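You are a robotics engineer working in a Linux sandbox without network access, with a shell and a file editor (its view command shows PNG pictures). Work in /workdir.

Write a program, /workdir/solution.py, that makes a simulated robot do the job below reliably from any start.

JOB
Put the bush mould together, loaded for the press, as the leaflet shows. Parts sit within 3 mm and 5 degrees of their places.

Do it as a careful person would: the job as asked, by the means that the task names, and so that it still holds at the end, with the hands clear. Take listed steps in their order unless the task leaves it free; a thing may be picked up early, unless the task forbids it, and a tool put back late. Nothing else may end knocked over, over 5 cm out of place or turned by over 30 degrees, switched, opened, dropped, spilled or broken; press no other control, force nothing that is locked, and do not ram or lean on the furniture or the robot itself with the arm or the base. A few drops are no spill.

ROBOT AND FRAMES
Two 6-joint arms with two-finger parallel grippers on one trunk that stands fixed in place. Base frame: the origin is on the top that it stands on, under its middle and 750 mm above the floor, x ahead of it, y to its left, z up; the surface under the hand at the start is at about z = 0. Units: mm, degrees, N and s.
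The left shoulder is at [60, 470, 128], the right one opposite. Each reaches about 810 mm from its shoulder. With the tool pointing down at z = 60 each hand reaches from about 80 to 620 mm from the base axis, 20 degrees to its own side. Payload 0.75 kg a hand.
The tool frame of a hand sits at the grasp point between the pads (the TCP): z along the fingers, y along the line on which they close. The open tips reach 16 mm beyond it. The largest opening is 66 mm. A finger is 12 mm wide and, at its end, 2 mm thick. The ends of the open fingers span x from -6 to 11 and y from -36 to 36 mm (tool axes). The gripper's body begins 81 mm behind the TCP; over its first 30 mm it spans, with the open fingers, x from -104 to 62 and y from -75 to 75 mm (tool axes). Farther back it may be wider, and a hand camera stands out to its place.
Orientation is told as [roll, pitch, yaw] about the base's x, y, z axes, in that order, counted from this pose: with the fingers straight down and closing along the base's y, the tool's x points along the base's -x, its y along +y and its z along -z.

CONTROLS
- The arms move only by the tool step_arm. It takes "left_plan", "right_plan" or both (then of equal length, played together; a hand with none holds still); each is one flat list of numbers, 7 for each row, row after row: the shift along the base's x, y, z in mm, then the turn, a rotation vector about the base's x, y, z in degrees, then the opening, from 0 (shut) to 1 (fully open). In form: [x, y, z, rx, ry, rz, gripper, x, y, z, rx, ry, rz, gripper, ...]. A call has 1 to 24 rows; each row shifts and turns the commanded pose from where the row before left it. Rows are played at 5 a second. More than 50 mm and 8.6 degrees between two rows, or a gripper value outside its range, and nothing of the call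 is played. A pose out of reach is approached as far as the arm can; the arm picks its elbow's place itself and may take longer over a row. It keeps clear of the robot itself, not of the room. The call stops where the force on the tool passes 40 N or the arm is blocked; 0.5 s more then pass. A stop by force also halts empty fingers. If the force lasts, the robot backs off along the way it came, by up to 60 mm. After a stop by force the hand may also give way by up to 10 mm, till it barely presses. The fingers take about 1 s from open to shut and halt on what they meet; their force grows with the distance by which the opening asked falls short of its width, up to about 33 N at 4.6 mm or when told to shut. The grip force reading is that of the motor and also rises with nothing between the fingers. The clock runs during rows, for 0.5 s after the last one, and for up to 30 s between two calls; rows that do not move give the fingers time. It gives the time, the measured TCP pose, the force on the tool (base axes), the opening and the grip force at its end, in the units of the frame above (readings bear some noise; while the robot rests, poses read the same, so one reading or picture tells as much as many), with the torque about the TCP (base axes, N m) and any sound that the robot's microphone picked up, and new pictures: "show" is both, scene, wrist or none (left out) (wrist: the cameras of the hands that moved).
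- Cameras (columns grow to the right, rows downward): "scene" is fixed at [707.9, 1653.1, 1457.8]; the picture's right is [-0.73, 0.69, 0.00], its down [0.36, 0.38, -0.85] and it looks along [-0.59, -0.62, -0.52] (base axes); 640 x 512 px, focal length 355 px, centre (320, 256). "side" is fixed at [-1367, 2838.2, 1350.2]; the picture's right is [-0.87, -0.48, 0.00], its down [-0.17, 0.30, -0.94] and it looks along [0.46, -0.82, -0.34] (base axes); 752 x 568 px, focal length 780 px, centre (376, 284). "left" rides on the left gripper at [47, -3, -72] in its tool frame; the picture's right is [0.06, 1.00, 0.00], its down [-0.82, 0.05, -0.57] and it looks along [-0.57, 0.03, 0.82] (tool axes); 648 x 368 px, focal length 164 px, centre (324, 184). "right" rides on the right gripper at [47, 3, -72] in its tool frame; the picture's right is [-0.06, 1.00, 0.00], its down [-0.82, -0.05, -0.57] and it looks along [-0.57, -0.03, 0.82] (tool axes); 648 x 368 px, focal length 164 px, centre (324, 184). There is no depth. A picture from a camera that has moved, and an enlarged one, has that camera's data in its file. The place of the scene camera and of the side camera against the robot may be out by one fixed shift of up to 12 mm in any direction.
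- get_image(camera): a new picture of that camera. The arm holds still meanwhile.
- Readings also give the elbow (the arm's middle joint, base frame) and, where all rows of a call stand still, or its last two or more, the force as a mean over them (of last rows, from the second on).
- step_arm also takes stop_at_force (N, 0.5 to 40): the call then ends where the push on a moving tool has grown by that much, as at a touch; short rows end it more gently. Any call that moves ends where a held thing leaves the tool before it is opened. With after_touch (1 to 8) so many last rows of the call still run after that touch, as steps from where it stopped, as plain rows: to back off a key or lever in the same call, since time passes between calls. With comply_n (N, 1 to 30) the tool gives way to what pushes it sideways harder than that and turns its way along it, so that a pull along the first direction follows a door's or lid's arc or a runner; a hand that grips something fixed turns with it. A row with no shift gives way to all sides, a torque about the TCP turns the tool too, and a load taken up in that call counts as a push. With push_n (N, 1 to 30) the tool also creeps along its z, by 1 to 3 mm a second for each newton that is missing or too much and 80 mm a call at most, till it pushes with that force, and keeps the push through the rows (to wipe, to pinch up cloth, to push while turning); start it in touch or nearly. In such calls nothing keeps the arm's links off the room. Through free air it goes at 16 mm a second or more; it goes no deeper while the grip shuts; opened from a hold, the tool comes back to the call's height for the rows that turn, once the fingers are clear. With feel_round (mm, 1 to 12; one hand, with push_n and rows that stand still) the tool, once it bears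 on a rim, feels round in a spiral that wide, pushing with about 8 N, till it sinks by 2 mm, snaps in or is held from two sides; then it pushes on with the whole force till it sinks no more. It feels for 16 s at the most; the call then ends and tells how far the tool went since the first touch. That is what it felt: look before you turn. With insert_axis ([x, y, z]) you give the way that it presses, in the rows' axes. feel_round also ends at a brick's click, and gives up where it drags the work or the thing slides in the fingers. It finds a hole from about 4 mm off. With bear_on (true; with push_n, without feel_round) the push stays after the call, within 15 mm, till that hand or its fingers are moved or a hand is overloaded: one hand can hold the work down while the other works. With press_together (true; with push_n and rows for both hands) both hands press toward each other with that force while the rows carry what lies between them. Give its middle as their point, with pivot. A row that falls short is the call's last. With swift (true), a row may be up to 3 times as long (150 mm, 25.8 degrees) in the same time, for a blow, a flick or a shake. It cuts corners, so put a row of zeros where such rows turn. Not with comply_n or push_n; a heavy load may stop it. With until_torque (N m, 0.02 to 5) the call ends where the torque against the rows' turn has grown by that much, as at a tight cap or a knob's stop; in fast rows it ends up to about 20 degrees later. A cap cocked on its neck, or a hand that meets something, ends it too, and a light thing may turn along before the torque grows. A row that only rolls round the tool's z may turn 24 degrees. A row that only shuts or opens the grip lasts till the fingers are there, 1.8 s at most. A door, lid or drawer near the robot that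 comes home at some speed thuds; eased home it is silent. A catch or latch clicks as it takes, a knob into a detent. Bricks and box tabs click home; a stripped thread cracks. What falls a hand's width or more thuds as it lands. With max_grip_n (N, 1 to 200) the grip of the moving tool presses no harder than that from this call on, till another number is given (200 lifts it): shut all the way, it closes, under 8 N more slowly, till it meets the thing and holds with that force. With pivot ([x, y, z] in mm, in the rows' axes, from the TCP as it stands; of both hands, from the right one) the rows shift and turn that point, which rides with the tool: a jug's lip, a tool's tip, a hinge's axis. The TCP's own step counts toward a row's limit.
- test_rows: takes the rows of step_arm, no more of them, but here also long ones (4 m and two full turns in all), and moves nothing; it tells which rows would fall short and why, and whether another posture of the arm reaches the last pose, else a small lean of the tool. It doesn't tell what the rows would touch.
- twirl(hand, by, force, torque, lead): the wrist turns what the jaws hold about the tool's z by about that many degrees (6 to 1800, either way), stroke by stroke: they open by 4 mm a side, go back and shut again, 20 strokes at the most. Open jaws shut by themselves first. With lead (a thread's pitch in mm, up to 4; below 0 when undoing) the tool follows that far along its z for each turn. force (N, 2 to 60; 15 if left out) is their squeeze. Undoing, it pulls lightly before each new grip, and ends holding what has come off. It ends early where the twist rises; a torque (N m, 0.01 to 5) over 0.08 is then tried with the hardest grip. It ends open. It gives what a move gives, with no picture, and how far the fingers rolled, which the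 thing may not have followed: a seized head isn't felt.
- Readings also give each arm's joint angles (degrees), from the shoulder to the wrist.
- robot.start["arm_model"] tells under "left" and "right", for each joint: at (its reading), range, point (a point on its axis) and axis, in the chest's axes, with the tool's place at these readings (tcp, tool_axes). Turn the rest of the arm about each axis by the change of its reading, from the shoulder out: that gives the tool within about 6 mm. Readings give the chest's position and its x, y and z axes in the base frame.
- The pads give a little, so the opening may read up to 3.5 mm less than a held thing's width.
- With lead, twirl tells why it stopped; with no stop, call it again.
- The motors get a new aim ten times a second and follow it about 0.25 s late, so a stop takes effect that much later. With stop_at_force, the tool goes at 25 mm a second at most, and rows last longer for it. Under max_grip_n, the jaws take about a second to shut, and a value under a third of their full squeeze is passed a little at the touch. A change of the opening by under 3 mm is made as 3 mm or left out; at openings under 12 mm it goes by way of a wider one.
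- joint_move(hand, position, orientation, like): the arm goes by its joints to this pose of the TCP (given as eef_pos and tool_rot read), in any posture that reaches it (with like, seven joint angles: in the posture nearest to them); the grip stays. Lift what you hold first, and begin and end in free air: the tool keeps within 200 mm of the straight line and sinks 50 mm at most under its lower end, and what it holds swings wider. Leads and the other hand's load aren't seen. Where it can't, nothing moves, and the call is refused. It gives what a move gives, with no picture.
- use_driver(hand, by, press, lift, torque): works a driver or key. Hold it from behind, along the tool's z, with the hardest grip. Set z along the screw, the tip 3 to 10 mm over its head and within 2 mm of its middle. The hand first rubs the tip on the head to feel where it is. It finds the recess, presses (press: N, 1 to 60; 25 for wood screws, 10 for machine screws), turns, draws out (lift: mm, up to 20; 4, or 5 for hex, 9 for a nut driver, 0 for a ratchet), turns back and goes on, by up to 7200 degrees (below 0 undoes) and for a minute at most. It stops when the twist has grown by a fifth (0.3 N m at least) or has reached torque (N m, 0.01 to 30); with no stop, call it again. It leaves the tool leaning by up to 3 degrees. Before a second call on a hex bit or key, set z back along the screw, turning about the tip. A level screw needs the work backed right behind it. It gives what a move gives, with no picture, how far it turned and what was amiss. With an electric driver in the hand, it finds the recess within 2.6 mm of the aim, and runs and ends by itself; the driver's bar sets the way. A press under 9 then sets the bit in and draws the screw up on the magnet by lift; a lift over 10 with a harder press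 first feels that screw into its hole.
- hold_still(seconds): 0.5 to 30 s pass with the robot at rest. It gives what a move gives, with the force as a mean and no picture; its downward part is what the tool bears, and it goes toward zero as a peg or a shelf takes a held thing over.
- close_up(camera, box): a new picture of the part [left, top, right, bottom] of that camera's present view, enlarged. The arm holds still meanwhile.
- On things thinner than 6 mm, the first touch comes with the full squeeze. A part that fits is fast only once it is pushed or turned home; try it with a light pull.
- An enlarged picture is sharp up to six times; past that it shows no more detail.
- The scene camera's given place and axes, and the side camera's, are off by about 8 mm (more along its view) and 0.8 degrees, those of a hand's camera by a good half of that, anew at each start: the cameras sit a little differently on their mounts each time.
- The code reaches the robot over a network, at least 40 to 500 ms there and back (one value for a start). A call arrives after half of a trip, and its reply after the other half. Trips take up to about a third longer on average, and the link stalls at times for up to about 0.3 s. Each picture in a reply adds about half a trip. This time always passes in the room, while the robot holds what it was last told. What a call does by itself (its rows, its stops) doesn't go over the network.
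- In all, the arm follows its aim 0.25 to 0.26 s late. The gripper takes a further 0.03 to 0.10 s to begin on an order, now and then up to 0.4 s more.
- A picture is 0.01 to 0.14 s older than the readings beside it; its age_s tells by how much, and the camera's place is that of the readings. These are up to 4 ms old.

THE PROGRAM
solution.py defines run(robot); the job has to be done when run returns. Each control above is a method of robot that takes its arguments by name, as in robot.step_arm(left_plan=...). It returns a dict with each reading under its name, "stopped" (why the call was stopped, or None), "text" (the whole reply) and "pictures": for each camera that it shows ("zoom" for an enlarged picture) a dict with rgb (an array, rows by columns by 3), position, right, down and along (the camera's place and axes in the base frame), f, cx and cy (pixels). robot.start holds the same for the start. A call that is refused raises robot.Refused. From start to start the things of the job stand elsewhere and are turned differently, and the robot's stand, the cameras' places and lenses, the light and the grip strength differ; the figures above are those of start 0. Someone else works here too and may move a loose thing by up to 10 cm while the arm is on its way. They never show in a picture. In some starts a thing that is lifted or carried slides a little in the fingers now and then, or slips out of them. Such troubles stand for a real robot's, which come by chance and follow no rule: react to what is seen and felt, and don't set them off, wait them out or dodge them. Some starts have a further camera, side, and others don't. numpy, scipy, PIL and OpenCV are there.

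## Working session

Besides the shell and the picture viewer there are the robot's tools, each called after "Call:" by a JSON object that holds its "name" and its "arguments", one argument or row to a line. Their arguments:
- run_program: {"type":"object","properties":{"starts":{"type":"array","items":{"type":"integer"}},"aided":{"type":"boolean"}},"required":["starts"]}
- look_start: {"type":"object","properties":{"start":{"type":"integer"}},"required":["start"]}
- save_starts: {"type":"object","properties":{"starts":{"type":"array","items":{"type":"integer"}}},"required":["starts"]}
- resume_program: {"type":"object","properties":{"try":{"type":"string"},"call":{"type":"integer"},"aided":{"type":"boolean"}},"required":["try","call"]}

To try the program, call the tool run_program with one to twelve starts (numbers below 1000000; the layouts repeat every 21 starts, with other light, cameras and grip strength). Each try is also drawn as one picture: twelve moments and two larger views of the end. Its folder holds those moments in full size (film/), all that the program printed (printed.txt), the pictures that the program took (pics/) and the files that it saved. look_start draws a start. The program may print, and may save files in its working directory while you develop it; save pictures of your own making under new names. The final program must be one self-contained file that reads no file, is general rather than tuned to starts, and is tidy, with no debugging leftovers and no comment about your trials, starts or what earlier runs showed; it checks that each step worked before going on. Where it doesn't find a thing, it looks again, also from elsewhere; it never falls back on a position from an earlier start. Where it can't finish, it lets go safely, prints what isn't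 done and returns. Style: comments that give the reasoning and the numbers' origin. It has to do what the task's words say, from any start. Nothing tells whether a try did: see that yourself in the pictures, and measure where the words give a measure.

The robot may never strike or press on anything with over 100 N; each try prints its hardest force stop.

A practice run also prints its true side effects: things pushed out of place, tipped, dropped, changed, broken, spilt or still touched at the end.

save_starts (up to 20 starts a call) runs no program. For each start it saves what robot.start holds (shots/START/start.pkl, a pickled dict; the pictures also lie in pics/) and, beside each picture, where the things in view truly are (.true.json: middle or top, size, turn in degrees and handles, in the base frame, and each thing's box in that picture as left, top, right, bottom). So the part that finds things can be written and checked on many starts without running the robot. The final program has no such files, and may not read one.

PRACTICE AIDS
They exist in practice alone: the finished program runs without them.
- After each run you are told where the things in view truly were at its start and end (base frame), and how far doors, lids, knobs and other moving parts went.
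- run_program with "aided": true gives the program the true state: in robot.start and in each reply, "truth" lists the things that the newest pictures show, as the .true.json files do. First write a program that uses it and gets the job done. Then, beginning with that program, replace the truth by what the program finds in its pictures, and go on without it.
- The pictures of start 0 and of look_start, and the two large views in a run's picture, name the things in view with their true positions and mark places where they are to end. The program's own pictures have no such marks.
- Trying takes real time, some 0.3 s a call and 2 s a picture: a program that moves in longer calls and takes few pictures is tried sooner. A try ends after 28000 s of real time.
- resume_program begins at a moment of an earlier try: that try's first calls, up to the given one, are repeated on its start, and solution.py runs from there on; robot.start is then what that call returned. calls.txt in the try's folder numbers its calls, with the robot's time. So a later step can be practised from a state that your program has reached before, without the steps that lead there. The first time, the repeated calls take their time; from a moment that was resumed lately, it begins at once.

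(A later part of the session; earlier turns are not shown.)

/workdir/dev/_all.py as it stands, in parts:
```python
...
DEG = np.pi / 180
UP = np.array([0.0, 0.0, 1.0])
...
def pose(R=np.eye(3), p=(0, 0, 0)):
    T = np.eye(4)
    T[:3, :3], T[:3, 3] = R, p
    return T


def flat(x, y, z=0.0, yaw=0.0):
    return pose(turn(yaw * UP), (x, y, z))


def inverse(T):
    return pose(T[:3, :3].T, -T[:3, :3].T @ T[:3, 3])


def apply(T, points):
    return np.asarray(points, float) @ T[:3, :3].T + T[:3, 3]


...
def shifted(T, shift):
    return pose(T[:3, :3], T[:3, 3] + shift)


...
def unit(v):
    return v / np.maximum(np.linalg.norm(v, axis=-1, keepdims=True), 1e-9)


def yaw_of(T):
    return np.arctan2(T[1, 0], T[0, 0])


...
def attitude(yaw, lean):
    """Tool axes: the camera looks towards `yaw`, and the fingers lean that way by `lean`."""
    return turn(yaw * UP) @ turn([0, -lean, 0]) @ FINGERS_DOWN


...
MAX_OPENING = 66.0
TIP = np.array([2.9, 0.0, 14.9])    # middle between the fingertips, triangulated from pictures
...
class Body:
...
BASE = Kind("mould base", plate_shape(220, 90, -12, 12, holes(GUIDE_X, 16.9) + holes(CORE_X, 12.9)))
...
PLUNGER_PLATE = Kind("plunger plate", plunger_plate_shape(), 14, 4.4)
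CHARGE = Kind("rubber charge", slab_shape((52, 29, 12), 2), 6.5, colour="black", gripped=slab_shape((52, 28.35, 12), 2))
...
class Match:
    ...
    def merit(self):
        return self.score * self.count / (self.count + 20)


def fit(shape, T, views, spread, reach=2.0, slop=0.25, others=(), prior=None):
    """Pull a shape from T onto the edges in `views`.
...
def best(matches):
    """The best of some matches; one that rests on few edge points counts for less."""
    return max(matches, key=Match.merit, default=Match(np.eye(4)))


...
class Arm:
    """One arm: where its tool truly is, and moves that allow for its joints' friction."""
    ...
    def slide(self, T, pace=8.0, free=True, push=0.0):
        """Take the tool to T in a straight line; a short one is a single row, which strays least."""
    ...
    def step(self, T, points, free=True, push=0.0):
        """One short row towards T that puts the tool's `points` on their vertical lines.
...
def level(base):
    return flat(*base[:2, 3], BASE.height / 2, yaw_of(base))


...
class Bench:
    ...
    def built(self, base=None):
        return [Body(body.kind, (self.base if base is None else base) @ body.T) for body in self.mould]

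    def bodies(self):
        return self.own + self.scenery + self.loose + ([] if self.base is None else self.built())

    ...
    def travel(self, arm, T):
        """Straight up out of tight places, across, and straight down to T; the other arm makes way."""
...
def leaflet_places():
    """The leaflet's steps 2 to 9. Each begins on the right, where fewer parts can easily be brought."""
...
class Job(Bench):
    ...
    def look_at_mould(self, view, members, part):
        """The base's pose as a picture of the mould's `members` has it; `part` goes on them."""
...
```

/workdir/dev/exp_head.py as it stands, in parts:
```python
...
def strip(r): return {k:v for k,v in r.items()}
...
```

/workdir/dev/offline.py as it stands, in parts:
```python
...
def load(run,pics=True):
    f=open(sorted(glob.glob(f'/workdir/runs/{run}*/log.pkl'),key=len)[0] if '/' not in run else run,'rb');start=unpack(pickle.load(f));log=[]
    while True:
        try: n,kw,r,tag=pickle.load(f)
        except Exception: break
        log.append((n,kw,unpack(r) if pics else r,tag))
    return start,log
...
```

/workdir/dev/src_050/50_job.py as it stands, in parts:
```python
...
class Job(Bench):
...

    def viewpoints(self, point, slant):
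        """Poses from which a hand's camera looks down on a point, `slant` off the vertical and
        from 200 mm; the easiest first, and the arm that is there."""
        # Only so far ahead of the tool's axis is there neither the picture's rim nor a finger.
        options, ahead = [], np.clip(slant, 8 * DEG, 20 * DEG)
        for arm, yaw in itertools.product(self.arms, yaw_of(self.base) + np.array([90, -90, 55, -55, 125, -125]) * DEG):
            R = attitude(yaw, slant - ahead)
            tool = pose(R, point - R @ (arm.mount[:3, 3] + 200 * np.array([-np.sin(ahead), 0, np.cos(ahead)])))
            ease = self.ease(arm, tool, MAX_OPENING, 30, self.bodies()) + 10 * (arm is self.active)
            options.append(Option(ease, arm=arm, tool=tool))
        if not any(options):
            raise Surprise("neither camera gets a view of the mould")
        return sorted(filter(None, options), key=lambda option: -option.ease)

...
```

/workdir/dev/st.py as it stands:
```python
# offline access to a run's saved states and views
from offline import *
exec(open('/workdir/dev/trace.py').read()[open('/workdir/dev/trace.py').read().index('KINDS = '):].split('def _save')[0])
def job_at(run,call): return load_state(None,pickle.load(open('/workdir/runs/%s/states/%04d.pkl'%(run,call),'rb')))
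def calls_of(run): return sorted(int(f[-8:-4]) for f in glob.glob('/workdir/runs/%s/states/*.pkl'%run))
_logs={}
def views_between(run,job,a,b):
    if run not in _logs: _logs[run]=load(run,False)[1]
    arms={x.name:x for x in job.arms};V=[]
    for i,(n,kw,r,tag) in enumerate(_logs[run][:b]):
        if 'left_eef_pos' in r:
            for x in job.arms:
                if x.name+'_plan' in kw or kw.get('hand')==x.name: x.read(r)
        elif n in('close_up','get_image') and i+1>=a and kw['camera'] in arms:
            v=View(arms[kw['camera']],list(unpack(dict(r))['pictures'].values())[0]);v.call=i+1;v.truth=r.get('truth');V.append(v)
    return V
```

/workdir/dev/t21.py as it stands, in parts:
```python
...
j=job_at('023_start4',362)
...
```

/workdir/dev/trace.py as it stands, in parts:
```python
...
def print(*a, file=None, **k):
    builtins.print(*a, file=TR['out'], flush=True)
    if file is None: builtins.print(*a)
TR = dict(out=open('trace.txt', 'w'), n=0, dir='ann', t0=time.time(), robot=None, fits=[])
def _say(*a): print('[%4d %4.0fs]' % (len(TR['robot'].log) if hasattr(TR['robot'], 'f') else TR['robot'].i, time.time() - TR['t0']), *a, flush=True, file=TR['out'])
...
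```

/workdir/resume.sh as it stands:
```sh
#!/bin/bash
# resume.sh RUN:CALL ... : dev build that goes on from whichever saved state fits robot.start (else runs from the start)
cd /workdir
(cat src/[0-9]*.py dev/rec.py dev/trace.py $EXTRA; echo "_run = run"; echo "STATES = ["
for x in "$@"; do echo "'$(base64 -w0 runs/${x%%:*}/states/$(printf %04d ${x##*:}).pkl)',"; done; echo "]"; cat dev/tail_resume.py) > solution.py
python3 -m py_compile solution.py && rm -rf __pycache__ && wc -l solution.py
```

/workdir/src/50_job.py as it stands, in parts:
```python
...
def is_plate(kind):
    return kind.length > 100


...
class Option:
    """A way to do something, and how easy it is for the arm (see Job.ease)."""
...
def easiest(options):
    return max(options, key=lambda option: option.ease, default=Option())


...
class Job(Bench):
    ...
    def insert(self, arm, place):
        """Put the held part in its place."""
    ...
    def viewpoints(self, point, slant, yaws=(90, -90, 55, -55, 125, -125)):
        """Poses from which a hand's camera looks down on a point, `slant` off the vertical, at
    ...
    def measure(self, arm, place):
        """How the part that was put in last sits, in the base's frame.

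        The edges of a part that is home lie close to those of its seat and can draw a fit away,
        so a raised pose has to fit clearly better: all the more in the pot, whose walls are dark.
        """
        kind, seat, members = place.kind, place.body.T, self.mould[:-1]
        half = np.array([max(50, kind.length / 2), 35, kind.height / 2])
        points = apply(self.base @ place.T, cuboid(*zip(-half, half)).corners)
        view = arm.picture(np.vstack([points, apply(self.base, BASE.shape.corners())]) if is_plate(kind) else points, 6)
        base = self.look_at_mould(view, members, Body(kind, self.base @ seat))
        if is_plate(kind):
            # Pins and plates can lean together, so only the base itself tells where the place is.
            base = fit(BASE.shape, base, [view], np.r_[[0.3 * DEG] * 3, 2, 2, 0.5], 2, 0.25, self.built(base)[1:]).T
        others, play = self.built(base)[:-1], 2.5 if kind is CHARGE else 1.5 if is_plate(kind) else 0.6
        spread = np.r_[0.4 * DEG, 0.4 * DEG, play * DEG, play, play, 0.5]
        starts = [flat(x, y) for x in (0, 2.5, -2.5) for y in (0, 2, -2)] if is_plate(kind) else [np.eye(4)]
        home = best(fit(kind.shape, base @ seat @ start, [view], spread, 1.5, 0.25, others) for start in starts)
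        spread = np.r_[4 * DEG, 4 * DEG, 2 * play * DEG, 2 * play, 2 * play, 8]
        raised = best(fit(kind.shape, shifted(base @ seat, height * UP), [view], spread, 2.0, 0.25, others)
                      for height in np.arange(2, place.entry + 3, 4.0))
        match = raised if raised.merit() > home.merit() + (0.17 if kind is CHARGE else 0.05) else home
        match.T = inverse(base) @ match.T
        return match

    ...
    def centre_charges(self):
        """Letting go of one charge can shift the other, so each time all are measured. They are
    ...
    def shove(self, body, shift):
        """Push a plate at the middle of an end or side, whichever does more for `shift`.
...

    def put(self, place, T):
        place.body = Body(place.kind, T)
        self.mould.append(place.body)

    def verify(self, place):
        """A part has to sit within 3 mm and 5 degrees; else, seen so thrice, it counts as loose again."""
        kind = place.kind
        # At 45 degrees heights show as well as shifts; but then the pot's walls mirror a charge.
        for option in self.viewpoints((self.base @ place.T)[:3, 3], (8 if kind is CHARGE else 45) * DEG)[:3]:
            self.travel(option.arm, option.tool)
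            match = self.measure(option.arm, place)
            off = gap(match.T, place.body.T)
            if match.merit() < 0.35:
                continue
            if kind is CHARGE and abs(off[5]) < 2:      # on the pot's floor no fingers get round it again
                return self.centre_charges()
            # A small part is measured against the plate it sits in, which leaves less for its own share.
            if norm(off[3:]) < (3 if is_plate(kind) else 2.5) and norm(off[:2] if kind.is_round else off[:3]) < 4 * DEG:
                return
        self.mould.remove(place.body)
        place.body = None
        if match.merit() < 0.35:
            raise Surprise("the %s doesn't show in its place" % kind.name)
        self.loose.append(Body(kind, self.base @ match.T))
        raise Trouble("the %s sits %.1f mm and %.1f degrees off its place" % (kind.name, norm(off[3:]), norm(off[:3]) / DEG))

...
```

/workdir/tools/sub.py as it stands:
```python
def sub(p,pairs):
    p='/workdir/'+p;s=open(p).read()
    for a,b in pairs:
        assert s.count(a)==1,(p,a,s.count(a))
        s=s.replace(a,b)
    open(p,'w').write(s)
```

```bash
cd /workdir/dev && cat > t43.py <<'E'
from st import *
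run=sys.argv[1]; j=job_at(run,0); V=views_between(run,j,int(sys.argv[2]),999)
pl=leaflet_places()[-1]; mem=j.mould
log=load(run,False)[1]
for v in V:
    t=next(r['truth'] for n,kw,r,tag in log[v.call:] if n=='get_image'); t=t['things'] if isinstance(t,dict) else t
    P={x['name']:x['centre'] for x in t}; tr=apply(inverse(flat(*P['mould base'][:2],0,yaw_of(j.base))),P['plunger plate'])[:2]
    base=j.look_at_mould(v,mem,Body(pl.kind,j.base@pl.T)); oth=[Body(b.kind,base@b.T) for b in mem]
    out=[]
    for tilt,sb,sp,prior,slop in ((.3,2,1.5,0,.25),(.3,5,5,0,.25),(.15,5,5,1,.25),(.3,5,5,1,.25),(.15,5,5,1,.5)):
        b=fit(BASE.shape,base,[v],np.r_[[tilt*DEG]*2,1*DEG,sb,sb,.5],2,slop,oth[1:]+[Body(pl.kind,base@pl.T)],level(base) if prior else None)
        o=[Body(x.kind,b.T@x.T) for x in mem]
        m=best(fit(pl.kind.shape,b.T@pl.T@flat(x,0),[v],np.r_[.4*DEG,.4*DEG,1.5*DEG,sp,sp,.5],1.5,slop,o) for x in (0,2.5,-2.5))
        out.append('%4.1f %4.1f (%.2f)'%(*(inverse(b.T)@m.T)[:2,3],m.merit()))
    print(v.call,v.arm.name[0],tr.round(1),' | '.join(out))
E
python3 t43.py 055_start34 27
```

```text
29 r [ 2.  -0.9]  1.1 -0.6 (0.84) |  1.3 -0.6 (0.84) |  1.6 -1.2 (0.86) |  1.6 -1.1 (0.86) |  1.6 -1.2 (0.87)
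50 l [ 2.  -0.9]  2.0 -0.6 (0.84) |  2.2 -0.6 (0.84) |  2.6 -1.0 (0.86) |  2.6 -0.9 (0.86) |  2.6 -1.0 (0.86)
71 l [ 3.  -0.8]  2.1 -0.6 (0.84) |  2.2 -0.6 (0.84) |  2.6 -1.0 (0.86) |  2.6 -0.9 (0.86) |  2.6 -1.0 (0.86)
92 l [ 3.  -0.8]  2.1 -0.6 (0.85) |  2.2 -0.6 (0.85) |  2.6 -1.0 (0.86) |  2.6 -0.9 (0.86) |  2.6 -1.0 (0.87)
107 r [ 0.1 -1. ] -0.6 -0.3 (0.84) | -0.5 -0.3 (0.84) | -0.1 -0.8 (0.86) | -0.1 -0.7 (0.85) | -0.1 -0.8 (0.86)
128 r [-2.9 -1.2] -1.9 -0.4 (0.84) | -1.9 -0.4 (0.84) | -2.5 -0.7 (0.86) | -2.5 -0.6 (0.85) | -2.6 -0.7 (0.86)
148 r [-2.9 -1.2] -2.2 -0.4 (0.84) | -2.4 -0.3 (0.85) | -2.6 -0.6 (0.86) | -2.6 -0.5 (0.85) | -2.7 -0.6 (0.86)
169 l [ 2.  -0.9]  1.2 -0.3 (0.85) |  1.3 -0.3 (0.85) |  1.7 -0.6 (0.86) |  1.7 -0.4 (0.86) |  1.7 -0.6 (0.86)
185 r [-1.  -0.1] -0.6 -0.1 (0.84) | -0.6 -0.1 (0.84) | -0.6 -0.5 (0.86) | -0.6 -0.3 (0.86) | -0.6 -0.5 (0.87)
207 l [-1.   0.9] -0.7  1.0 (0.84) | -0.5  1.0 (0.84) | -0.6  1.0 (0.84) | -0.6  1.1 (0.84) | -0.5  1.0 (0.85)
228 l [-0.1  1. ] -0.3  1.0 (0.85) | -0.5  1.0 (0.84) | -0.5  1.1 (0.84) | -0.5  1.2 (0.83) | -0.6  1.1 (0.84)
249 l [-0.1  1. ] -0.3  1.1 (0.83) | -0.5  1.1 (0.83) | -0.5  1.1 (0.83) | -0.5  1.3 (0.83) | -0.5  1.1 (0.85)
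```

```bash
cd /workdir && cp dev/src_050/50_job.py src/50_job.py && cd tools && python3 - <<'E'
from sub import sub
sub('src/50_job.py', [
('''    def viewpoints(self, point, slant):
        """Poses from which a hand's camera looks down on a point, `slant` off the vertical and
        from 200 mm; the easiest first, and the arm that is there."""
        # Only so far ahead of the tool's axis is there neither the picture's rim nor a finger.
        options, ahead = [], np.clip(slant, 8 * DEG, 20 * DEG)
        for arm, yaw in itertools.product(self.arms, yaw_of(self.base) + np.array([90, -90, 55, -55, 125, -125]) * DEG):
            R = attitude(yaw, slant - ahead)
            tool = pose(R, point - R @ (arm.mount[:3, 3] + 200 * np.array([-np.sin(ahead), 0, np.cos(ahead)])))
            ease = self.ease(arm, tool, MAX_OPENING, 30, self.bodies()) + 10 * (arm is self.active)
            options.append(Option(ease, arm=arm, tool=tool))
''', '''    def viewpoints(self, point, slant, both_ends=False):
        """Poses from which a hand's camera looks down on a point, `slant` off the vertical and
        from 200 mm; the easiest first, and the arm that is there. `both_ends` of the mould show
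        only from straight beside it."""
        # Only so far ahead of the tool's axis is there neither the picture's rim nor a finger.
        options, ahead = [], np.clip(slant, 8 * DEG, 20 * DEG)
        for arm, yaw in itertools.product(self.arms, (90, -90, 55, -55, 125, -125)):
            R = attitude(yaw_of(self.base) + yaw * DEG, slant - ahead)
            tool = pose(R, point - R @ (arm.mount[:3, 3] + 200 * np.array([-np.sin(ahead), 0, np.cos(ahead)])))
            ease = self.ease(arm, tool, MAX_OPENING, 30, self.bodies()) + 10 * (arm is self.active)
            options.append(Option(ease + 30 * (both_ends and abs(yaw) == 90), arm=arm, tool=tool))
'''),
('''            base = fit(BASE.shape, base, [view], np.r_[[0.3 * DEG] * 3, 2, 2, 0.5], 2, 0.25, self.built(base)[1:]).T
        others, play = self.built(base)[:-1], 2.5 if kind is CHARGE else 1.5 if is_plate(kind) else 0.6
        spread = np.r_[0.4 * DEG, 0.4 * DEG, play * DEG, play, play, 0.5]
        home = fit(kind.shape, base @ seat, [view], spread, 1.5, 0.25, others)
''', '''            spread = np.r_[0.3 * DEG, 0.3 * DEG, DEG, 5, 5, 1]
            base = fit(BASE.shape, base, [view], spread, 2, 0.25, self.built(base)[1:], level(base)).T
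        others, play = self.built(base)[:-1], 0.6 if kind.is_round else 2.5
        spread = np.r_[0.4 * DEG, 0.4 * DEG, play * DEG, play, play, 0.5]
        home = best(fit(kind.shape, base @ flat(x, 0) @ seat, [view], spread, 1.5, 0.25, others)
                    for x in ((0, 2.5, -2.5) if is_plate(kind) else (0,)))
'''),
('''    def put(self, place, T):
''', '''    def shove(self, plate, shift):
        """Push a plate by `shift` along its length, with the shut fingertips against its end.

        The fingers lean by more than their edge slopes, so that only the tip's corner touches,
        5 mm from its middle. The command leads by a mm more at a time, as in `Arm.haul`.
        """
        ahead, options = unit(shift), []
        tip = apply(plate.T, (plate.kind.height / 2 - 6) * UP) - (plate.kind.length / 2 + 5) * ahead
        for arm, (yaw, lean) in itertools.product(self.arms, ((0, 22), (180, -15))):
            R = attitude(np.arctan2(ahead[1], ahead[0]) + yaw * DEG, lean * DEG)
            tool = pose(R, tip - R @ TIP)
            ease = self.ease(arm, shifted(tool, -16 * ahead), MAX_OPENING, 50, self.bodies())
            options.append(Option(ease, arm=arm, tool=tool))
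        if not any(options):
            return
        arm, tool = easiest(options).arm, easiest(options).tool
        arm.grip = 0
        self.travel(arm, shifted(tool, 4 * UP - 20 * ahead))
        for distance in (12, 7, 3):
            arm.slide(shifted(tool, -distance * ahead))
        for lead in range(12):
            arm.step(shifted(tool, shift + lead * ahead), [TIP], free=False)
            if (tip + shift - apply(arm.tool(), TIP)) @ ahead < 0.5:
                break
        arm.slide(shifted(tool, -16 * ahead), free=False)
        arm.grip = MAX_OPENING

    def put(self, place, T):
'''),
('''    def verify(self, place):
''', '''    def verify(self, place, shoves_left=4):
'''),
('''        for option in self.viewpoints((self.base @ place.T)[:3, 3], (8 if kind is CHARGE else 45) * DEG)[:3]:
''', '''        slant = 8 if kind is CHARGE else 35 if is_plate(kind) else 45
        for option in self.viewpoints((self.base @ place.T)[:3, 3], slant * DEG, is_plate(kind))[:3]:
'''),
('''                return self.centre_charges()
''', '''                return self.centre_charges()
            # The guide pins can lean by 3 degrees, which takes the top plate just over 3 mm along.
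            # The plunger keeps its 0.7 mm of play in the pot, as the charges would go with it.
            excess = abs(off[3]) - 0.7 * (kind is PLUNGER_PLATE)
            if is_plate(kind) and abs(off[5]) < 2 and excess > 1.2 and shoves_left:
                self.shove(Body(kind, self.base @ match.T), -np.sign(off[3]) * excess * self.base[:3, 0])
                return self.verify(place, shoves_left - 1)
''')])
E
cd /workdir; cat > dev/x_lean.py <<'E'
# injected: pot and plunger plates are shoved off their places, verify brings them back
def _truth(s):
    r = TR['robot'].get_image(camera='scene'); t = r['truth']; t = t['things'] if isinstance(t, dict) else t
    b = [x for x in t if x['name'] == 'mould base'][0]; B = flat(*b['centre'][:2], 0, yaw_of(s.base))
    _say('TRUE', ' '.join('%s(%.1f %.1f)%s' % (x['name'][:3], *apply(inverse(B), x['centre'])[:2], x['tilt'] or '') for x in t if ('plate' in x['name'] or x['name'] in ('guide pin', 'rubber charge')) and abs(apply(inverse(B), x['centre'])[1]) < 20))
_verify2, _shove2 = Job.verify, Job.shove
def _sh(s, pl, d):
    n = len(TR['robot'].log); _shove2(s, pl, d)
    _say('SHOVED', s.active and s.active.name, (s.base[:3, :3].T @ d).round(1), len(TR['robot'].log) - n, 'calls')
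Job.shove = _sh
def _v(s, pl, *a):
    _verify2(s, pl, *a)
    if a or not is_plate(pl.kind): return
    _truth(s)
    for x in TARGETS:
        _say('INJECT', x); s.shove(Body(pl.kind, s.base @ pl.body.T), x * s.base[:3, 0]); _truth(s)
        _verify2(s, pl); _truth(s)
Job.verify = _v
E
sed 's/TARGETS/(3.0, -3.0)/' dev/x_lean.py > /tmp/x.py; EXTRA=/tmp/x.py ./resume.sh 027_start36:405 027_start52:403 027_start38:416 027_start40:425; python3 - <<'E'
import sys; sys.path.insert(0,'dev')
import os; os.chdir('dev')
from st import *
for r,c in (('027_start36',405),('027_start52',403),('027_start38',416),('027_start40',425)):
    j=job_at(r,c); print(r,[p.kind.name for p in j.to_do], j.base[:2,3].round(), round(yaw_of(j.base)/DEG))
E
```

```text
2119 solution.py
027_start36 ['pot plate', 'rubber charge', 'rubber charge', 'plunger plate'] [253.   5.] -87
027_start52 ['pot plate', 'rubber charge', 'rubber charge', 'plunger plate'] [256.  23.] -102
027_start38 ['rubber charge', 'rubber charge', 'plunger plate'] [269.   0.] -93
027_start40 ['pot plate', 'rubber charge', 'rubber charge', 'plunger plate'] [271. -76.] -86
```

Call:
{"name": "resume_program", "arguments": {
  "try": "027_start52",
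  "call": 403,
  "aided": true
}}

```text
start 52: the program ran to its end; ended at 1215 s after 247 calls; force stops 0; side effects: none; picture: runs/056_start52/film.png
truly, at the start (base frame, mm): mould base middle [253.0, 23.0, 12.0], turned -102.0 degrees; guide pin middle [412.0, 86.0, 50.0], turned -92.0 degrees; guide pin middle [406.0, -121.0, 50.0], turned -92.0 degrees; core pin middle [463.0, 272.0, 20.0], turned -66.0 degrees; inner tube middle [380.0, 196.0, 12.0], turned -156.0 degrees; outer shell middle [94.0, 101.0, 12.0], turned -31.0 degrees; core pin middle [397.0, -179.0, 20.0], turned -55.0 degrees; inner tube middle [303.0, 399.0, 12.0], turned -144.0 degrees; outer shell middle [120.0, 31.0, 12.0], turned 11.0 degrees; core pin middle [62.0, -37.0, 20.0], turned -179.0 degrees; inner tube middle [207.0, 345.0, 12.0], turned 160.0 degrees; outer shell middle [307.0, 219.0, 12.0], turned 22.0 degrees; cavity plate middle [199.0, -228.0, 12.0], turned -99.0 degrees; pot plate middle [39.0, -187.0, 10.0], turned 115.0 degrees; rubber charge middle [60.0, 186.0, 6.0], turned 157.0 degrees; rubber charge middle [228.0, 195.0, 6.0], turned -70.0 degrees
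truly, at the end (base frame, mm): mould base middle [253.0, 23.0, 12.0], turned -102.0 degrees; guide pin middle [271.0, 107.0, 51.0], turned -90.0 degrees; guide pin middle [236.0, -61.0, 51.0], turned -67.0 degrees; core pin middle [253.0, 23.0, 27.0], turned -46.0 degrees; inner tube middle [253.0, 23.0, 36.0], turned 180.0 degrees; outer shell middle [253.0, 23.0, 36.0], turned -10.0 degrees; core pin middle [243.0, -23.0, 27.0], turned -23.0 degrees; inner tube middle [263.0, 69.0, 36.0], turned 127.0 degrees; outer shell middle [243.0, -23.0, 36.0], turned 23.0 degrees; core pin middle [263.0, 69.0, 27.0], turned 156.0 degrees; inner tube middle [243.0, -23.0, 36.0], turned 103.0 degrees; outer shell middle [263.0, 69.0, 36.0], turned -36.0 degrees; cavity plate middle [253.0, 23.0, 36.0], turned -102.0 degrees; pot plate middle [253.0, 23.0, 58.0], turned 78.0 degrees; rubber charge middle [247.0, -3.0, 58.0], turned 78.0 degrees; rubber charge middle [259.0, 53.0, 58.0], turned -102.0 degrees
The mould is together and loaded.
```

```bash
cd /workdir && d=$(ls -d runs/* | tail -1); echo $d; grep "SITS\|TRUE\|INJECT\|SHOVED\|CHARGES\|!\|Trying" $d/trace.txt | cut -c14-170 | sed 's/  */ /g'
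```

```text
runs/056_start52
 SITS pot plate [-1.1 0.1 -0.1] deg [-0.9 0.5 -1.1] mm home 0.54 raised 0.56
TRUE gui(-85.9 0.7)1 gui(85.7 0.2)1 cav(0.0 0.0) pot(-1.2 0.8)
INJECT 3.0
SHOVED left [ 3. -0. 0.] 18 calls
TRUE gui(-84.9 0.9)2 gui(87.9 -0.3)2 cav(1.0 0.2) pot(2.0 0.4)
 SITS pot plate [-1. -0. -0.3] deg [ 1.7 0.2 -0.9] mm home 0.76 raised 0.78
SHOVED right [-1.7 0. 0. ] 8 calls
 SITS pot plate [-1. -0. -0.2] deg [-0.2 0.3 -1. ] mm home 0.55 raised 0.57
TRUE gui(-85.9 0.7) gui(86.9 -0.5) cav(1.0 0.2) pot(0.0 0.0)
INJECT -3.0
SHOVED right [-3. 0. 0.] 18 calls
TRUE gui(-87.9 0.3)3 gui(84.7 0.0)3 cav(-1.2 0.8) pot(-2.2 0.6)
 SITS pot plate [-1.1 -0.1 0. ] deg [-1.9 0.6 -1. ] mm home 0.56 raised 0.58
SHOVED left [1.9 0. 0. ] 8 calls
 SITS pot plate [-1. -0. -0.] deg [ 0.3 0.4 -0.8] mm home 0.75 raised 0.76
TRUE gui(-85.9 0.7) gui(85.7 0.2) cav(-1.2 0.8) pot(1.0 0.2)
 SITS rubber charge [-0. 0. -0.3] deg [-0.8 -0.3 0.1] mm home 0.65 raised 0.67
 CHARGES [([-0.4, -0.2], -0.2)] true [([27.7, -0.4], -0.4)]
 SITS rubber charge [ 0. -0. 0.1] deg [-0.5 -0.1 0.2] mm home 0.80 raised 0.75
 CHARGES [([-0.3, -0.2], -0.3), ([-0.6, -0.1], 0.1)] true [([27.7, -0.4], -0.4), ([-28.6, 0.2], -0.4)]
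 SITS plunger plate [-0.3 -0.1 0. ] deg [ 0.1 0.1 -0.2] mm home 0.68 raised 0.69
TRUE gui(-85.9 0.7) gui(85.9 -0.7) cav(-1.2 0.8) pot(0.0 0.0) rub(27.7 -0.4) rub(-28.6 0.2)
INJECT 3.0
SHOVED left [ 3. -0. 0.] 14 calls
TRUE gui(-84.9 0.9)2 gui(87.9 -0.3)2 cav(1.0 0.2) pot(2.0 0.4) rub(29.6 -0.0) rub(-26.7 0.6)
 SITS plunger plate [-0.9 -0.1 -0.3] deg [ 2.6 -0. -0.4] mm home 0.81 raised 0.84
SHOVED right [-1.9 -0. 0. ] 8 calls
 SITS plunger plate [-0.3 0. -0.1] deg [-0.4 0.1 -0.1] mm home 0.68 raised 0.68
TRUE gui(-85.9 0.7) gui(85.9 -0.7) cav(1.0 0.2) pot(0.0 0.0) rub(27.7 -0.4) rub(-28.6 0.2)
INJECT -3.0
SHOVED right [-3. 0. 0.] 13 calls
TRUE gui(-87.9 0.3)3 gui(84.7 0.0)3 cav(-1.2 0.8) pot(-2.2 0.6) rub(25.5 0.1) rub(-31.8 0.6)
 SITS plunger plate [-0.2 0. -0. ] deg [-2.4 0.2 -0.1] mm home 0.68 raised 0.68
SHOVED left [1.7 0. 0. ] 11 calls
 SITS plunger plate [-0.9 0. -0.1] deg [-0.2 -0.2 -0.4] mm home 0.82 raised 0.85
TRUE gui(-85.9 0.7) gui(85.7 0.2) cav(0.0 0.0) pot(0.0 0.0) rub(26.7 -0.6) rub(-30.6 -0.2)
```

Call:
{"name": "resume_program", "arguments": {
  "try": "027_start40",
  "call": 425,
  "aided": true
}}

```text
start 40: the program ran to its end; ended at 1448 s after 274 calls; force stops 0; side effects: none; picture: runs/057_start40/film.png
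truly, at the start (base frame, mm): mould base middle [271.0, -75.0, 12.0], turned -86.0 degrees; guide pin middle [365.0, 24.0, 50.0], turned -90.0 degrees; guide pin middle [365.0, -184.0, 50.0], turned -90.0 degrees; core pin middle [190.0, 247.0, 20.0], turned -93.0 degrees; inner tube middle [132.0, 143.0, 12.0], turned -2.0 degrees; outer shell middle [13.0, 193.0, 12.0], turned 166.0 degrees; core pin middle [128.0, 36.0, 20.0], turned -65.0 degrees; inner tube middle [168.0, -54.0, 12.0], turned 158.0 degrees; outer shell middle [387.0, 275.0, 12.0], turned -14.0 degrees; core pin middle [417.0, -194.0, 20.0], turned 148.0 degrees; inner tube middle [177.0, 128.0, 12.0], turned 85.0 degrees; outer shell middle [97.0, 90.0, 12.0], turned 150.0 degrees; cavity plate middle [44.0, -221.0, 12.0], turned -118.0 degrees; pot plate middle [272.0, -372.0, 10.0], turned -92.0 degrees; rubber charge middle [353.0, 100.0, 6.0], turned -130.0 degrees; rubber charge middle [486.0, 163.0, 6.0], turned -179.0 degrees
truly, at the end (base frame, mm): mould base middle [271.0, -75.0, 12.0], turned -86.0 degrees; guide pin middle [265.0, 11.0, 51.0], turned -97.0 degrees; guide pin middle [277.0, -161.0, 51.0], turned -97.0 degrees; core pin middle [267.0, -29.0, 27.0], turned -120.0 degrees; inner tube middle [271.0, -75.0, 36.0], turned 8.0 degrees; outer shell middle [267.0, -28.0, 36.0], turned 172.0 degrees; core pin middle [274.0, -122.0, 27.0], turned -52.0 degrees; inner tube middle [274.0, -122.0, 36.0], turned 175.0 degrees; outer shell middle [271.0, -75.0, 36.0], turned -53.0 degrees; core pin middle [271.0, -75.0, 27.0], turned 170.0 degrees; inner tube middle [267.0, -28.0, 36.0], turned 75.0 degrees; outer shell middle [274.0, -122.0, 36.0], turned 158.0 degrees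; cavity plate middle [271.0, -75.0, 36.0], turned -86.0 degrees; pot plate middle [270.0, -74.0, 58.0], turned -86.0 degrees; rubber charge middle [268.0, -45.0, 58.0], turned 94.0 degrees; rubber charge middle [273.0, -103.0, 58.0], turned 94.0 degrees
The mould is together and loaded.
```

```bash
cd /workdir && d=$(ls -d runs/* | tail -1); echo $d; grep "SITS\|TRUE\|INJECT\|SHOVED\|CHARGES\|!\|Trying" $d/trace.txt | cut -c14-170 | sed 's/  */ /g'
```

```text
runs/057_start40
 SITS pot plate [-0.9 0.1 -0. ] deg [ 0.3 0.2 -0.8] mm home 0.77 raised 0.77
TRUE gui(-86.2 -0.3) gui(85.2 0.3) cav(0.0 0.0) pot(0.0 0.0)
INJECT 3.0
SHOVED left [ 3. -0. 0.] 17 calls
TRUE gui(-85.2 -0.3)3 gui(87.1 -0.8)3 cav(0.0 0.0) pot(2.0 -0.1)
 SITS pot plate [-0.9 0.1 -0.1] deg [ 2. -0.2 -0.9] mm home 0.78 raised 0.78
SHOVED right [-2. 0. 0.] 17 calls
 SITS pot plate [-0.9 0.1 0. ] deg [-2.1 -0.1 -0.8] mm home 0.76 raised 0.77
SHOVED left [ 2.1 -0. 0. ] 8 calls
 SITS pot plate [-0.9 0. -0. ] deg [ 0.4 -0.1 -0.8] mm home 0.75 raised 0.76
TRUE gui(-86.2 -0.3) gui(85.2 0.3) cav(-1.0 0.1) pot(0.0 0.0)
INJECT -3.0
SHOVED right [-3. 0. 0.] 18 calls
TRUE gui(-87.3 -1.2)3 gui(85.2 0.3)3 cav(0.0 0.0) pot(-2.1 -0.9)
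 SITS pot plate [-0.9 0. 0. ] deg [-2.1 -0.1 -0.8] mm home 0.76 raised 0.76
SHOVED left [2.1 0. 0. ] 8 calls
 SITS pot plate [-0.9 0.1 0.1] deg [-0.1 -0.1 -0.8] mm home 0.76 raised 0.77
TRUE gui(-86.2 -0.3) gui(86.2 0.3) cav(0.0 0.0) pot(0.0 0.0)
 SITS rubber charge [ 0. 0. -0.] deg [-0.1 -0.1 0. ] mm home 0.81 raised 0.81
 CHARGES [([0.1, -0.1], 0.0)] true [([28.1, 0.1], 0.2)]
 SITS rubber charge [ 0. -0. 0.1] deg [-0.3 -0.6 0.3] mm home 0.80 raised 0.82
 CHARGES [([0.2, -0.1], 0.1), ([-0.5, -0.6], 0.2)] true [([-29.1, -1.1], 0.2), ([28.1, 0.1], 0.2)]
 SITS plunger plate [-0.6 0.2 0.1] deg [ 0.3 0.2 -0.5] mm home 0.86 raised 0.87
TRUE gui(-86.2 -0.3) gui(86.2 0.3) cav(0.0 0.0) pot(0.0 0.0) rub(-29.1 -1.1) rub(28.1 0.1)
INJECT 3.0
SHOVED left [ 3. -0. 0.] 10 calls
TRUE gui(-84.2 -0.4)2 gui(87.2 0.2)2 cav(1.0 -0.1) pot(2.0 -0.1) rub(-27.1 -1.2) rub(30.1 -0.0)
 SITS plunger plate [-0.6 0.1 0. ] deg [ 2.1 0.2 -0.5] mm home 0.86 raised 0.88
SHOVED right [-1.4 0. 0. ] 10 calls
 SITS plunger plate [-0.7 0.2 0.1] deg [-1.1 0. -0.5] mm home 0.86 raised 0.88
TRUE gui(-86.2 -0.3)1 gui(86.2 0.3)1 cav(1.0 -0.1) pot(0.0 0.0) rub(-29.1 -1.1) rub(28.1 0.1)
INJECT -3.0
SHOVED right [-3. 0. 0.] 18 calls
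TRUE gui(-87.3 -1.2)3 gui(85.2 0.3)3 cav(0.0 0.0) pot(-2.1 -0.9) rub(-31.1 -0.9) rub(26.0 -0.7)
 SITS plunger plate [-0.6 0.2 0.2] deg [-2.5 -0. -0.4] mm home 0.86 raised 0.87
SHOVED left [ 1.8 -0. 0. ] 9 calls
 SITS plunger plate [-0.6 0.2 0.2] deg [-0.3 -0. -0.5] mm home 0.86 raised 0.88
TRUE gui(-86.2 -0.3)1 gui(86.2 0.3)1 cav(0.0 0.0) pot(-1.1 -0.9) rub(-30.1 -1.0) rub(28.1 0.1)
```

Call:
{"name": "resume_program", "arguments": {
  "try": "027_start36",
  "call": 405,
  "aided": true
}}

```text
start 36: the program ran to its end; ended at 1087 s after 258 calls; force stops 0; side effects: none; picture: runs/058_start36/film.png
truly, at the start (base frame, mm): mould base middle [249.0, 9.0, 12.0], turned -86.0 degrees; guide pin middle [365.0, 124.0, 50.0], turned -90.0 degrees; guide pin middle [365.0, -84.0, 50.0], turned -90.0 degrees; core pin middle [331.0, 41.0, 20.0], turned 37.0 degrees; inner tube middle [286.0, 187.0, 12.0], turned -93.0 degrees; outer shell middle [226.0, 237.0, 12.0], turned -107.0 degrees; core pin middle [454.0, -304.0, 20.0], turned 125.0 degrees; inner tube middle [346.0, 257.0, 12.0], turned 110.0 degrees; outer shell middle [230.0, 329.0, 12.0], turned -43.0 degrees; core pin middle [429.0, -70.0, 20.0], turned -102.0 degrees; inner tube middle [239.0, 154.0, 12.0], turned -92.0 degrees; outer shell middle [124.0, 236.0, 12.0], turned 59.0 degrees; cavity plate middle [63.0, -217.0, 12.0], turned -86.0 degrees; pot plate middle [229.0, -241.0, 10.0], turned -113.0 degrees; rubber charge middle [95.0, 25.0, 6.0], turned 38.0 degrees; rubber charge middle [130.0, 95.0, 6.0], turned 40.0 degrees
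truly, at the end (base frame, mm): mould base middle [249.0, 9.0, 12.0], turned -86.0 degrees; guide pin middle [244.0, 95.0, 51.0], turned -97.0 degrees; guide pin middle [255.0, -76.0, 51.0], turned -75.0 degrees; core pin middle [252.0, -37.0, 27.0], turned 15.0 degrees; inner tube middle [252.0, -37.0, 36.0], turned -134.0 degrees; outer shell middle [249.0, 10.0, 36.0], turned -111.0 degrees; core pin middle [249.0, 9.0, 27.0], turned 171.0 degrees; inner tube middle [249.0, 9.0, 36.0], turned 65.0 degrees; outer shell middle [246.0, 56.0, 36.0], turned -101.0 degrees; core pin middle [246.0, 56.0, 27.0], turned -53.0 degrees; inner tube middle [246.0, 56.0, 36.0], turned -102.0 degrees; outer shell middle [253.0, -37.0, 36.0], turned 47.0 degrees; cavity plate middle [250.0, 10.0, 36.0], turned -86.0 degrees; pot plate middle [249.0, 10.0, 58.0], turned -86.0 degrees; rubber charge middle [247.0, 42.0, 58.0], turned 94.0 degrees; rubber charge middle [251.0, -17.0, 58.0], turned 94.0 degrees
The mould is together and loaded.
```

```bash
cd /workdir && d=$(ls -d runs/* | tail -1); echo $d; grep "SITS\|TRUE\|INJECT\|SHOVED\|CHARGES\|!\|Trying" $d/trace.txt | cut -c14-170 | sed 's/  */ /g'
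```

```text
runs/058_start36
 SITS pot plate [-0.7 -0. 0.1] deg [ 1.1 -0.4 -0.9] mm home 0.78 raised 0.78
TRUE gui(-85.2 -1.3)2 gui(87.2 1.2)1 cav(1.1 0.9) pot(1.0 -0.1)
INJECT 3.0
SHOVED left [ 3. -0. 0.] 18 calls
TRUE gui(-84.1 -0.4)3 gui(87.2 1.2)3 cav(1.1 0.9) pot(2.0 -0.1)
 SITS pot plate [-0.8 0.1 0.1] deg [ 2. -0.1 -0.8] mm home 0.79 raised 0.79
SHOVED right [-2. -0. 0.] 9 calls
 SITS pot plate [-0.8 -0. 0.1] deg [-0.5 -0.1 -0.9] mm home 0.81 raised 0.81
TRUE gui(-86.1 -0.3) gui(86.2 1.3) cav(1.1 0.9) pot(0.0 0.0)
INJECT -3.0
SHOVED right [-3. 0. 0.] 18 calls
TRUE gui(-88.1 -0.1)3 gui(84.2 1.4)3 cav(-1.0 0.1) pot(-2.0 0.1)
 SITS pot plate [-0.8 -0. 0.3] deg [-2.2 0.2 -0.9] mm home 0.78 raised 0.78
SHOVED left [ 2.2 -0. 0. ] 8 calls
 SITS pot plate [-0.8 0.1 0.2] deg [ 0.4 0.3 -0.9] mm home 0.75 raised 0.75
TRUE gui(-86.1 -0.3) gui(85.2 1.3) cav(-1.0 0.1) pot(0.1 1.0)
 SITS rubber charge [0. 0. 0.] deg [-0.2 -0.6 -0.1] mm home 0.81 raised 0.81
 CHARGES [([0.0, -0.7], 0.2)] true [([29.0, -0.6], 0.8)]
 SITS rubber charge [ 0. -0. 0.3] deg [-1.1 -0.7 -0.1] mm home 0.83 raised 0.83
 CHARGES [([0.1, -0.7], 0.0), ([-1.3, -0.6], 0.3)] true [([-29.1, -1.4], 0.8), ([29.0, -0.6], 0.8)]
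 SITS plunger plate [-0.5 0.1 0.2] deg [ 1.1 -0.1 -0.5] mm home 0.88 raised 0.89
TRUE gui(-86.1 -0.3)1 gui(86.2 1.3)1 cav(0.1 1.0) pot(1.0 -0.1) rub(-31.1 -0.3) rub(27.1 0.5)
INJECT 3.0
SHOVED left [ 3. -0. 0.] 14 calls
TRUE gui(-84.1 -0.4)3 gui(87.2 1.2)3 cav(1.1 0.9) pot(2.0 -0.1) rub(-30.1 -0.3) rub(28.1 0.5)
 SITS plunger plate [-0.6 0.1 0.1] deg [ 2.6 0.3 -0.5] mm home 0.86 raised 0.87
SHOVED right [-1.9 0. 0. ] 10 calls
 SITS plunger plate [-0.5 0.1 0.2] deg [ 0.1 0.1 -0.6] mm home 0.88 raised 0.89
TRUE gui(-85.1 -0.3) gui(86.2 1.3) cav(1.1 0.9) pot(1.0 -0.1) rub(-32.1 -0.2) rub(26.1 0.6)
INJECT -3.0
SHOVED right [-3. 0. 0.] 18 calls
TRUE gui(-88.2 -1.1)3 gui(84.2 1.4)3 cav(-0.9 1.1) pot(-2.0 0.1) rub(-35.1 -0.1) rub(23.1 0.7)
 SITS plunger plate [-0.5 0.1 0.3] deg [-2.8 0.1 -0.6] mm home 0.88 raised 0.89
SHOVED left [2.1 0. 0. ] 11 calls
 SITS plunger plate [-0.6 0.1 0.1] deg [-0.1 0.2 -0.4] mm home 0.87 raised 0.88
TRUE gui(-86.1 -0.3) gui(85.2 1.3) cav(-0.9 1.1) pot(-1.0 0.1) rub(-33.1 -0.2) rub(26.1 0.6)
```

```bash
cd /workdir && sed -n '/PLAN plunger/,/INJECT/p' runs/058_start36/trace.txt | cut -c1-150 | sed 's/  */ /g'; grep -n -A26 "INJECT 3.0" runs/057_start40/trace.txt | sed -n '14,27p' | cut -c1-150 | sed 's/  */ /g'; sed -n '/SITS pot plate.*\[ 2\. /,/SHOVED/p' runs/057_start40/trace.txt | cut -c1-150 | sed 's/  */ /g'
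```

```text
[ 154 481s] PLAN plunger plate 0.0 right from [ 383. -291.] ease 21.0/21.0 lean 0 
[ 157 490s] look [ 0.2 -0.1 0.1] deg [ 1. 1.5 -1. ] mm #18 merits 0.80/163
[ 159 492s] step off 0.57 z 41.8 [0.1 0.2 0.2] deg [-0.3 -0.5 -2. ] mm F [-1.5 0. 2.3] 
[ 160 493s] step off 0.57 z 40.7 [-0. 0.2 0.1] deg [-0.5 0.1 -0. ] mm F [ 0. -0.7 1.9] 
[ 162 495s] step off 1.97 z 23.7 [-0.1 -0.4 0.1] deg [1.6 0.9 1.6] mm F [0.1 0.2 2.5] 
[ 163 496s] step off 0.55 z 21.4 [-0.2 -0.2 -0.4] deg [ 0.5 0.2 -0.7] mm F [-0.9 0.6 1.6] 
[ 164 498s] picked: opening 55.6 off [-0.3 -0.2 -0.4] deg [ 0.1 0. -0.9] mm
[ 167 506s] in hand [ 0. -0. -0.] deg [ 0.1 -0.2 -0.8] mm
[ 167 507s] aim: base [0. 0.1 0.3] deg [ 0.4 0.3 -0.3] mm #19 merits 0.78/155 0.73/430 [ 82. 24. 69. 3. 86. -12.]
[ 170 514s] step off 1.39 z 108.5 [ 0.2 -0.4 0.3] deg [-1. 0.7 -0.5] mm F [ 0.5 0.2 -0.9] 
[ 171 515s] step off 0.50 z 104.3 [ 0.1 -0.7 -0. ] deg [ 0.2 0. -1.6] mm F [ 1.1 1.5 -2. ] 
[ 172 517s] step off 0.53 z 102.3 [ 0. -0.7 -0. ] deg [ 0.2 -0.3 1.4] mm F [ 0. 1.5 -2. ] (0,)
[ 173 519s] step off 0.36 z 101.3 [ 0. -0.7 0. ] deg [-0. -0.2 1.4] mm F [1.4 2.3 0.4] (np.int64(0),)
[ 174 527s] step off 0.27 z 100.9 [ 0.1 -0.8 -0. ] deg [-0.2 0.2 2.2] mm F [1.3 2.2 0.4] (np.int64(0),)
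[ 175 537s] step off 0.95 z 93.7 [-0.6 -0.4 0. ] deg [-1. -0.2 -4.8] mm F [-0.8 -2.9 -3.1] (np.int64(4),)
[ 175 537s] enter: True
[ 176 538s] in hand [ 0. -0.1 0.1] deg [ 0.1 -0. 0.2] mm
[ 177 548s] slide z 87.1 [-0. -0. 0.2] deg [-0. 0.2 2.2] mm F [-0.6 2.2 -1.6] (0,)
[ 178 549s] in hand [-0. -0.1 0. ] deg [-0.1 0. 0. ] mm
[ 179 558s] slide z 86.5 [-0. -0. 0.1] deg [-0. 0.1 1.5] mm F [ 0.3 3.5 -0.8] (0,)
[ 180 559s] in hand [ 0. -0. 0.] deg [-0.1 0. -0. ] mm
[ 181 568s] slide z 84.6 [-0.2 0.1 0. ] deg [-0.2 -0.3 -0.4] mm F [-2. -2.1 1.9] (4,)
[ 181 568s] lower: True [-0.2 0.1 0. ] deg [-0.7 -0.4 -0.4] mm F [-2. -2.1 1.9]
[ 181 568s] thread: True #22 merits 0.78/155 0.78/155 0.78/155
[ 186 586s] SITS plunger plate [-0.5 0.1 0.2] deg [ 1.1 -0.1 -0.5] mm home 0.88 raised 0.89
[ 186 586s] #23 merits 0.62/482 0.64/178 0.88/221
[ 187 587s] TRUE gui(-86.1 -0.3)1 gui(86.2 1.3)1 cav(0.1 1.0) pot(1.0 -0.1) rub(-31.1 -0.3) rub(27.1 0.5)
[ 187 587s] INJECT 3.0
49-[ 59 236s] SHOVED left [ 3. -0. 0.] 17 calls
50-[ 60 237s] TRUE gui(-85.2 -0.3)3 gui(87.1 -0.8)3 cav(0.0 0.0) pot(2.0 -0.1)
51-[ 63 243s] SITS pot plate [-0.9 0.1 -0.1] deg [ 2. -0.2 -0.9] mm home 0.78 raised 0.78
52-[ 63 243s] #9 merits 0.61/333 0.60/177 0.78/396
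53-[ 68 256s] step off 2.42 z 73.4 [-0.5 0. -0.4] deg [ 0.6 -2.2 -1.4] mm F [-3.9 -6.3 -0.1] 
54-[ 69 268s] step off 3.25 z 74.5 [-0.4 -0.1 -0.1] deg [ 1.6 -2.7 -0.2] mm F [-3.6 -5.5 -0.2] 
55-[ 70 280s] step off 4.13 z 74.6 [-0.4 -0.1 -0.1] deg [ 2. -3.5 -0.2] mm F [-3.8 -7.6 -0.5] 
56-[ 71 292s] step off 4.94 z 74.0 [-0.3 -0.1 -0.3] deg [ 2.7 -4. -0.7] mm F [-0.8 -5.6 0.9] 
57-[ 72 303s] step off 5.84 z 74.0 [-0.3 -0.1 -0.6] deg [ 2.8 -5. -0.8] mm F [-2.8 -8.9 0.4] 
58-[ 73 316s] step off 7.05 z 73.0 [-0.5 -0. -0.7] deg [ 4.3 -5.4 -1.8] mm F [ -4.2 -10.3 -1.3] 
59-[ 74 330s] step off 8.10 z 73.3 [-0.5 -0.1 -0.7] deg [ 4.8 -6.3 -1.5] mm F [ -3. -10.5 -1. ] 
60-[ 75 347s] step off 9.00 z 73.4 [-0.5 -0.1 -0.8] deg [ 5.1 -7.2 -1.3] mm F [ -3.8 -10. -1.2] 
61-[ 76 357s] step off 10.30 z 72.4 [-0.7 -0.1 -0.9] deg [ 6. -8.1 -2.4] mm F [ -4.5 -12.9 -1. ] 
62-[ 77 369s] step off 11.20 z 71.6 [-0.9 0. -1.2] deg [ 6.3 -8.9 -3.1] mm F [ -2.7 -12.5 0.2] 
[ 63 243s] SITS pot plate [-0.9 0.1 -0.1] deg [ 2. -0.2 -0.9] mm home 0.78 raised 0.78
[ 63 243s] #9 merits 0.61/333 0.60/177 0.78/396
[ 68 256s] step off 2.42 z 73.4 [-0.5 0. -0.4] deg [ 0.6 -2.2 -1.4] mm F [-3.9 -6.3 -0.1] 
[ 69 268s] step off 3.25 z 74.5 [-0.4 -0.1 -0.1] deg [ 1.6 -2.7 -0.2] mm F [-3.6 -5.5 -0.2] 
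[ 70 280s] step off 4.13 z 74.6 [-0.4 -0.1 -0.1] deg [ 2. -3.5 -0.2] mm F [-3.8 -7.6 -0.5] 
[ 71 292s] step off 4.94 z 74.0 [-0.3 -0.1 -0.3] deg [ 2.7 -4. -0.7] mm F [-0.8 -5.6 0.9] 
[ 72 303s] step off 5.84 z 74.0 [-0.3 -0.1 -0.6] deg [ 2.8 -5. -0.8] mm F [-2.8 -8.9 0.4] 
[ 73 316s] step off 7.05 z 73.0 [-0.5 -0. -0.7] deg [ 4.3 -5.4 -1.8] mm F [ -4.2 -10.3 -1.3] 
[ 74 330s] step off 8.10 z 73.3 [-0.5 -0.1 -0.7] deg [ 4.8 -6.3 -1.5] mm F [ -3. -10.5 -1. ] 
[ 75 347s] step off 9.00 z 73.4 [-0.5 -0.1 -0.8] deg [ 5.1 -7.2 -1.3] mm F [ -3.8 -10. -1.2] 
[ 76 357s] step off 10.30 z 72.4 [-0.7 -0.1 -0.9] deg [ 6. -8.1 -2.4] mm F [ -4.5 -12.9 -1. ] 
[ 77 369s] step off 11.20 z 71.6 [-0.9 0. -1.2] deg [ 6.3 -8.9 -3.1] mm F [ -2.7 -12.5 0.2] 
[ 78 379s] step off 12.35 z 71.4 [-0.9 0. -1.3] deg [ 7. -9.9 -3.4] mm F [ -4. -14.4 0.1] 
[ 79 389s] step off 13.44 z 71.5 [-1. -0. -1.3] deg [ 7.4 -10.9 -3.3] mm F [ -2.3 -13.8 0.3] 
[ 80 397s] SHOVED right [-2. 0. 0.] 17 calls
```

```bash
cd /workdir && python3 - <<'E'
import glob,re,numpy as np
first=[];after=[]
for f in sorted(glob.glob('runs/0[2-5]*/trace.txt')):
    L=[l for l in open(f) if 'CHARGES' in l or 'dragged' in l or 'PLAN plunger' in l or 'new target' in l]
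    if any('new target' in l for l in L): continue
    prev=''
    for l in L:
        if 'CHARGES' in l:
            v=eval(l.split('CHARGES')[1].split('true')[0])
            if 'dragged' in prev: after.append((f[5:-10],prev.split('dragged')[1].strip(),v))
            elif len(v)==2: first+= [(*a,b) for a,b in v]
        prev=l
F=np.array(first);n=np.hypot(F[:,0],F[:,1]);print(len(F),F.std(0).round(2),[(t,(n>t).mean().round(2)) for t in (1.2,1.5,1.7,2)])
for a in after: print(*a)
E
```

```text
16 [0.56 0.62 0.3 ] [(1.2, np.float64(0.19)), (1.5, np.float64(0.0)), (1.7, np.float64(0.0)), (2, np.float64(0.0))]
```

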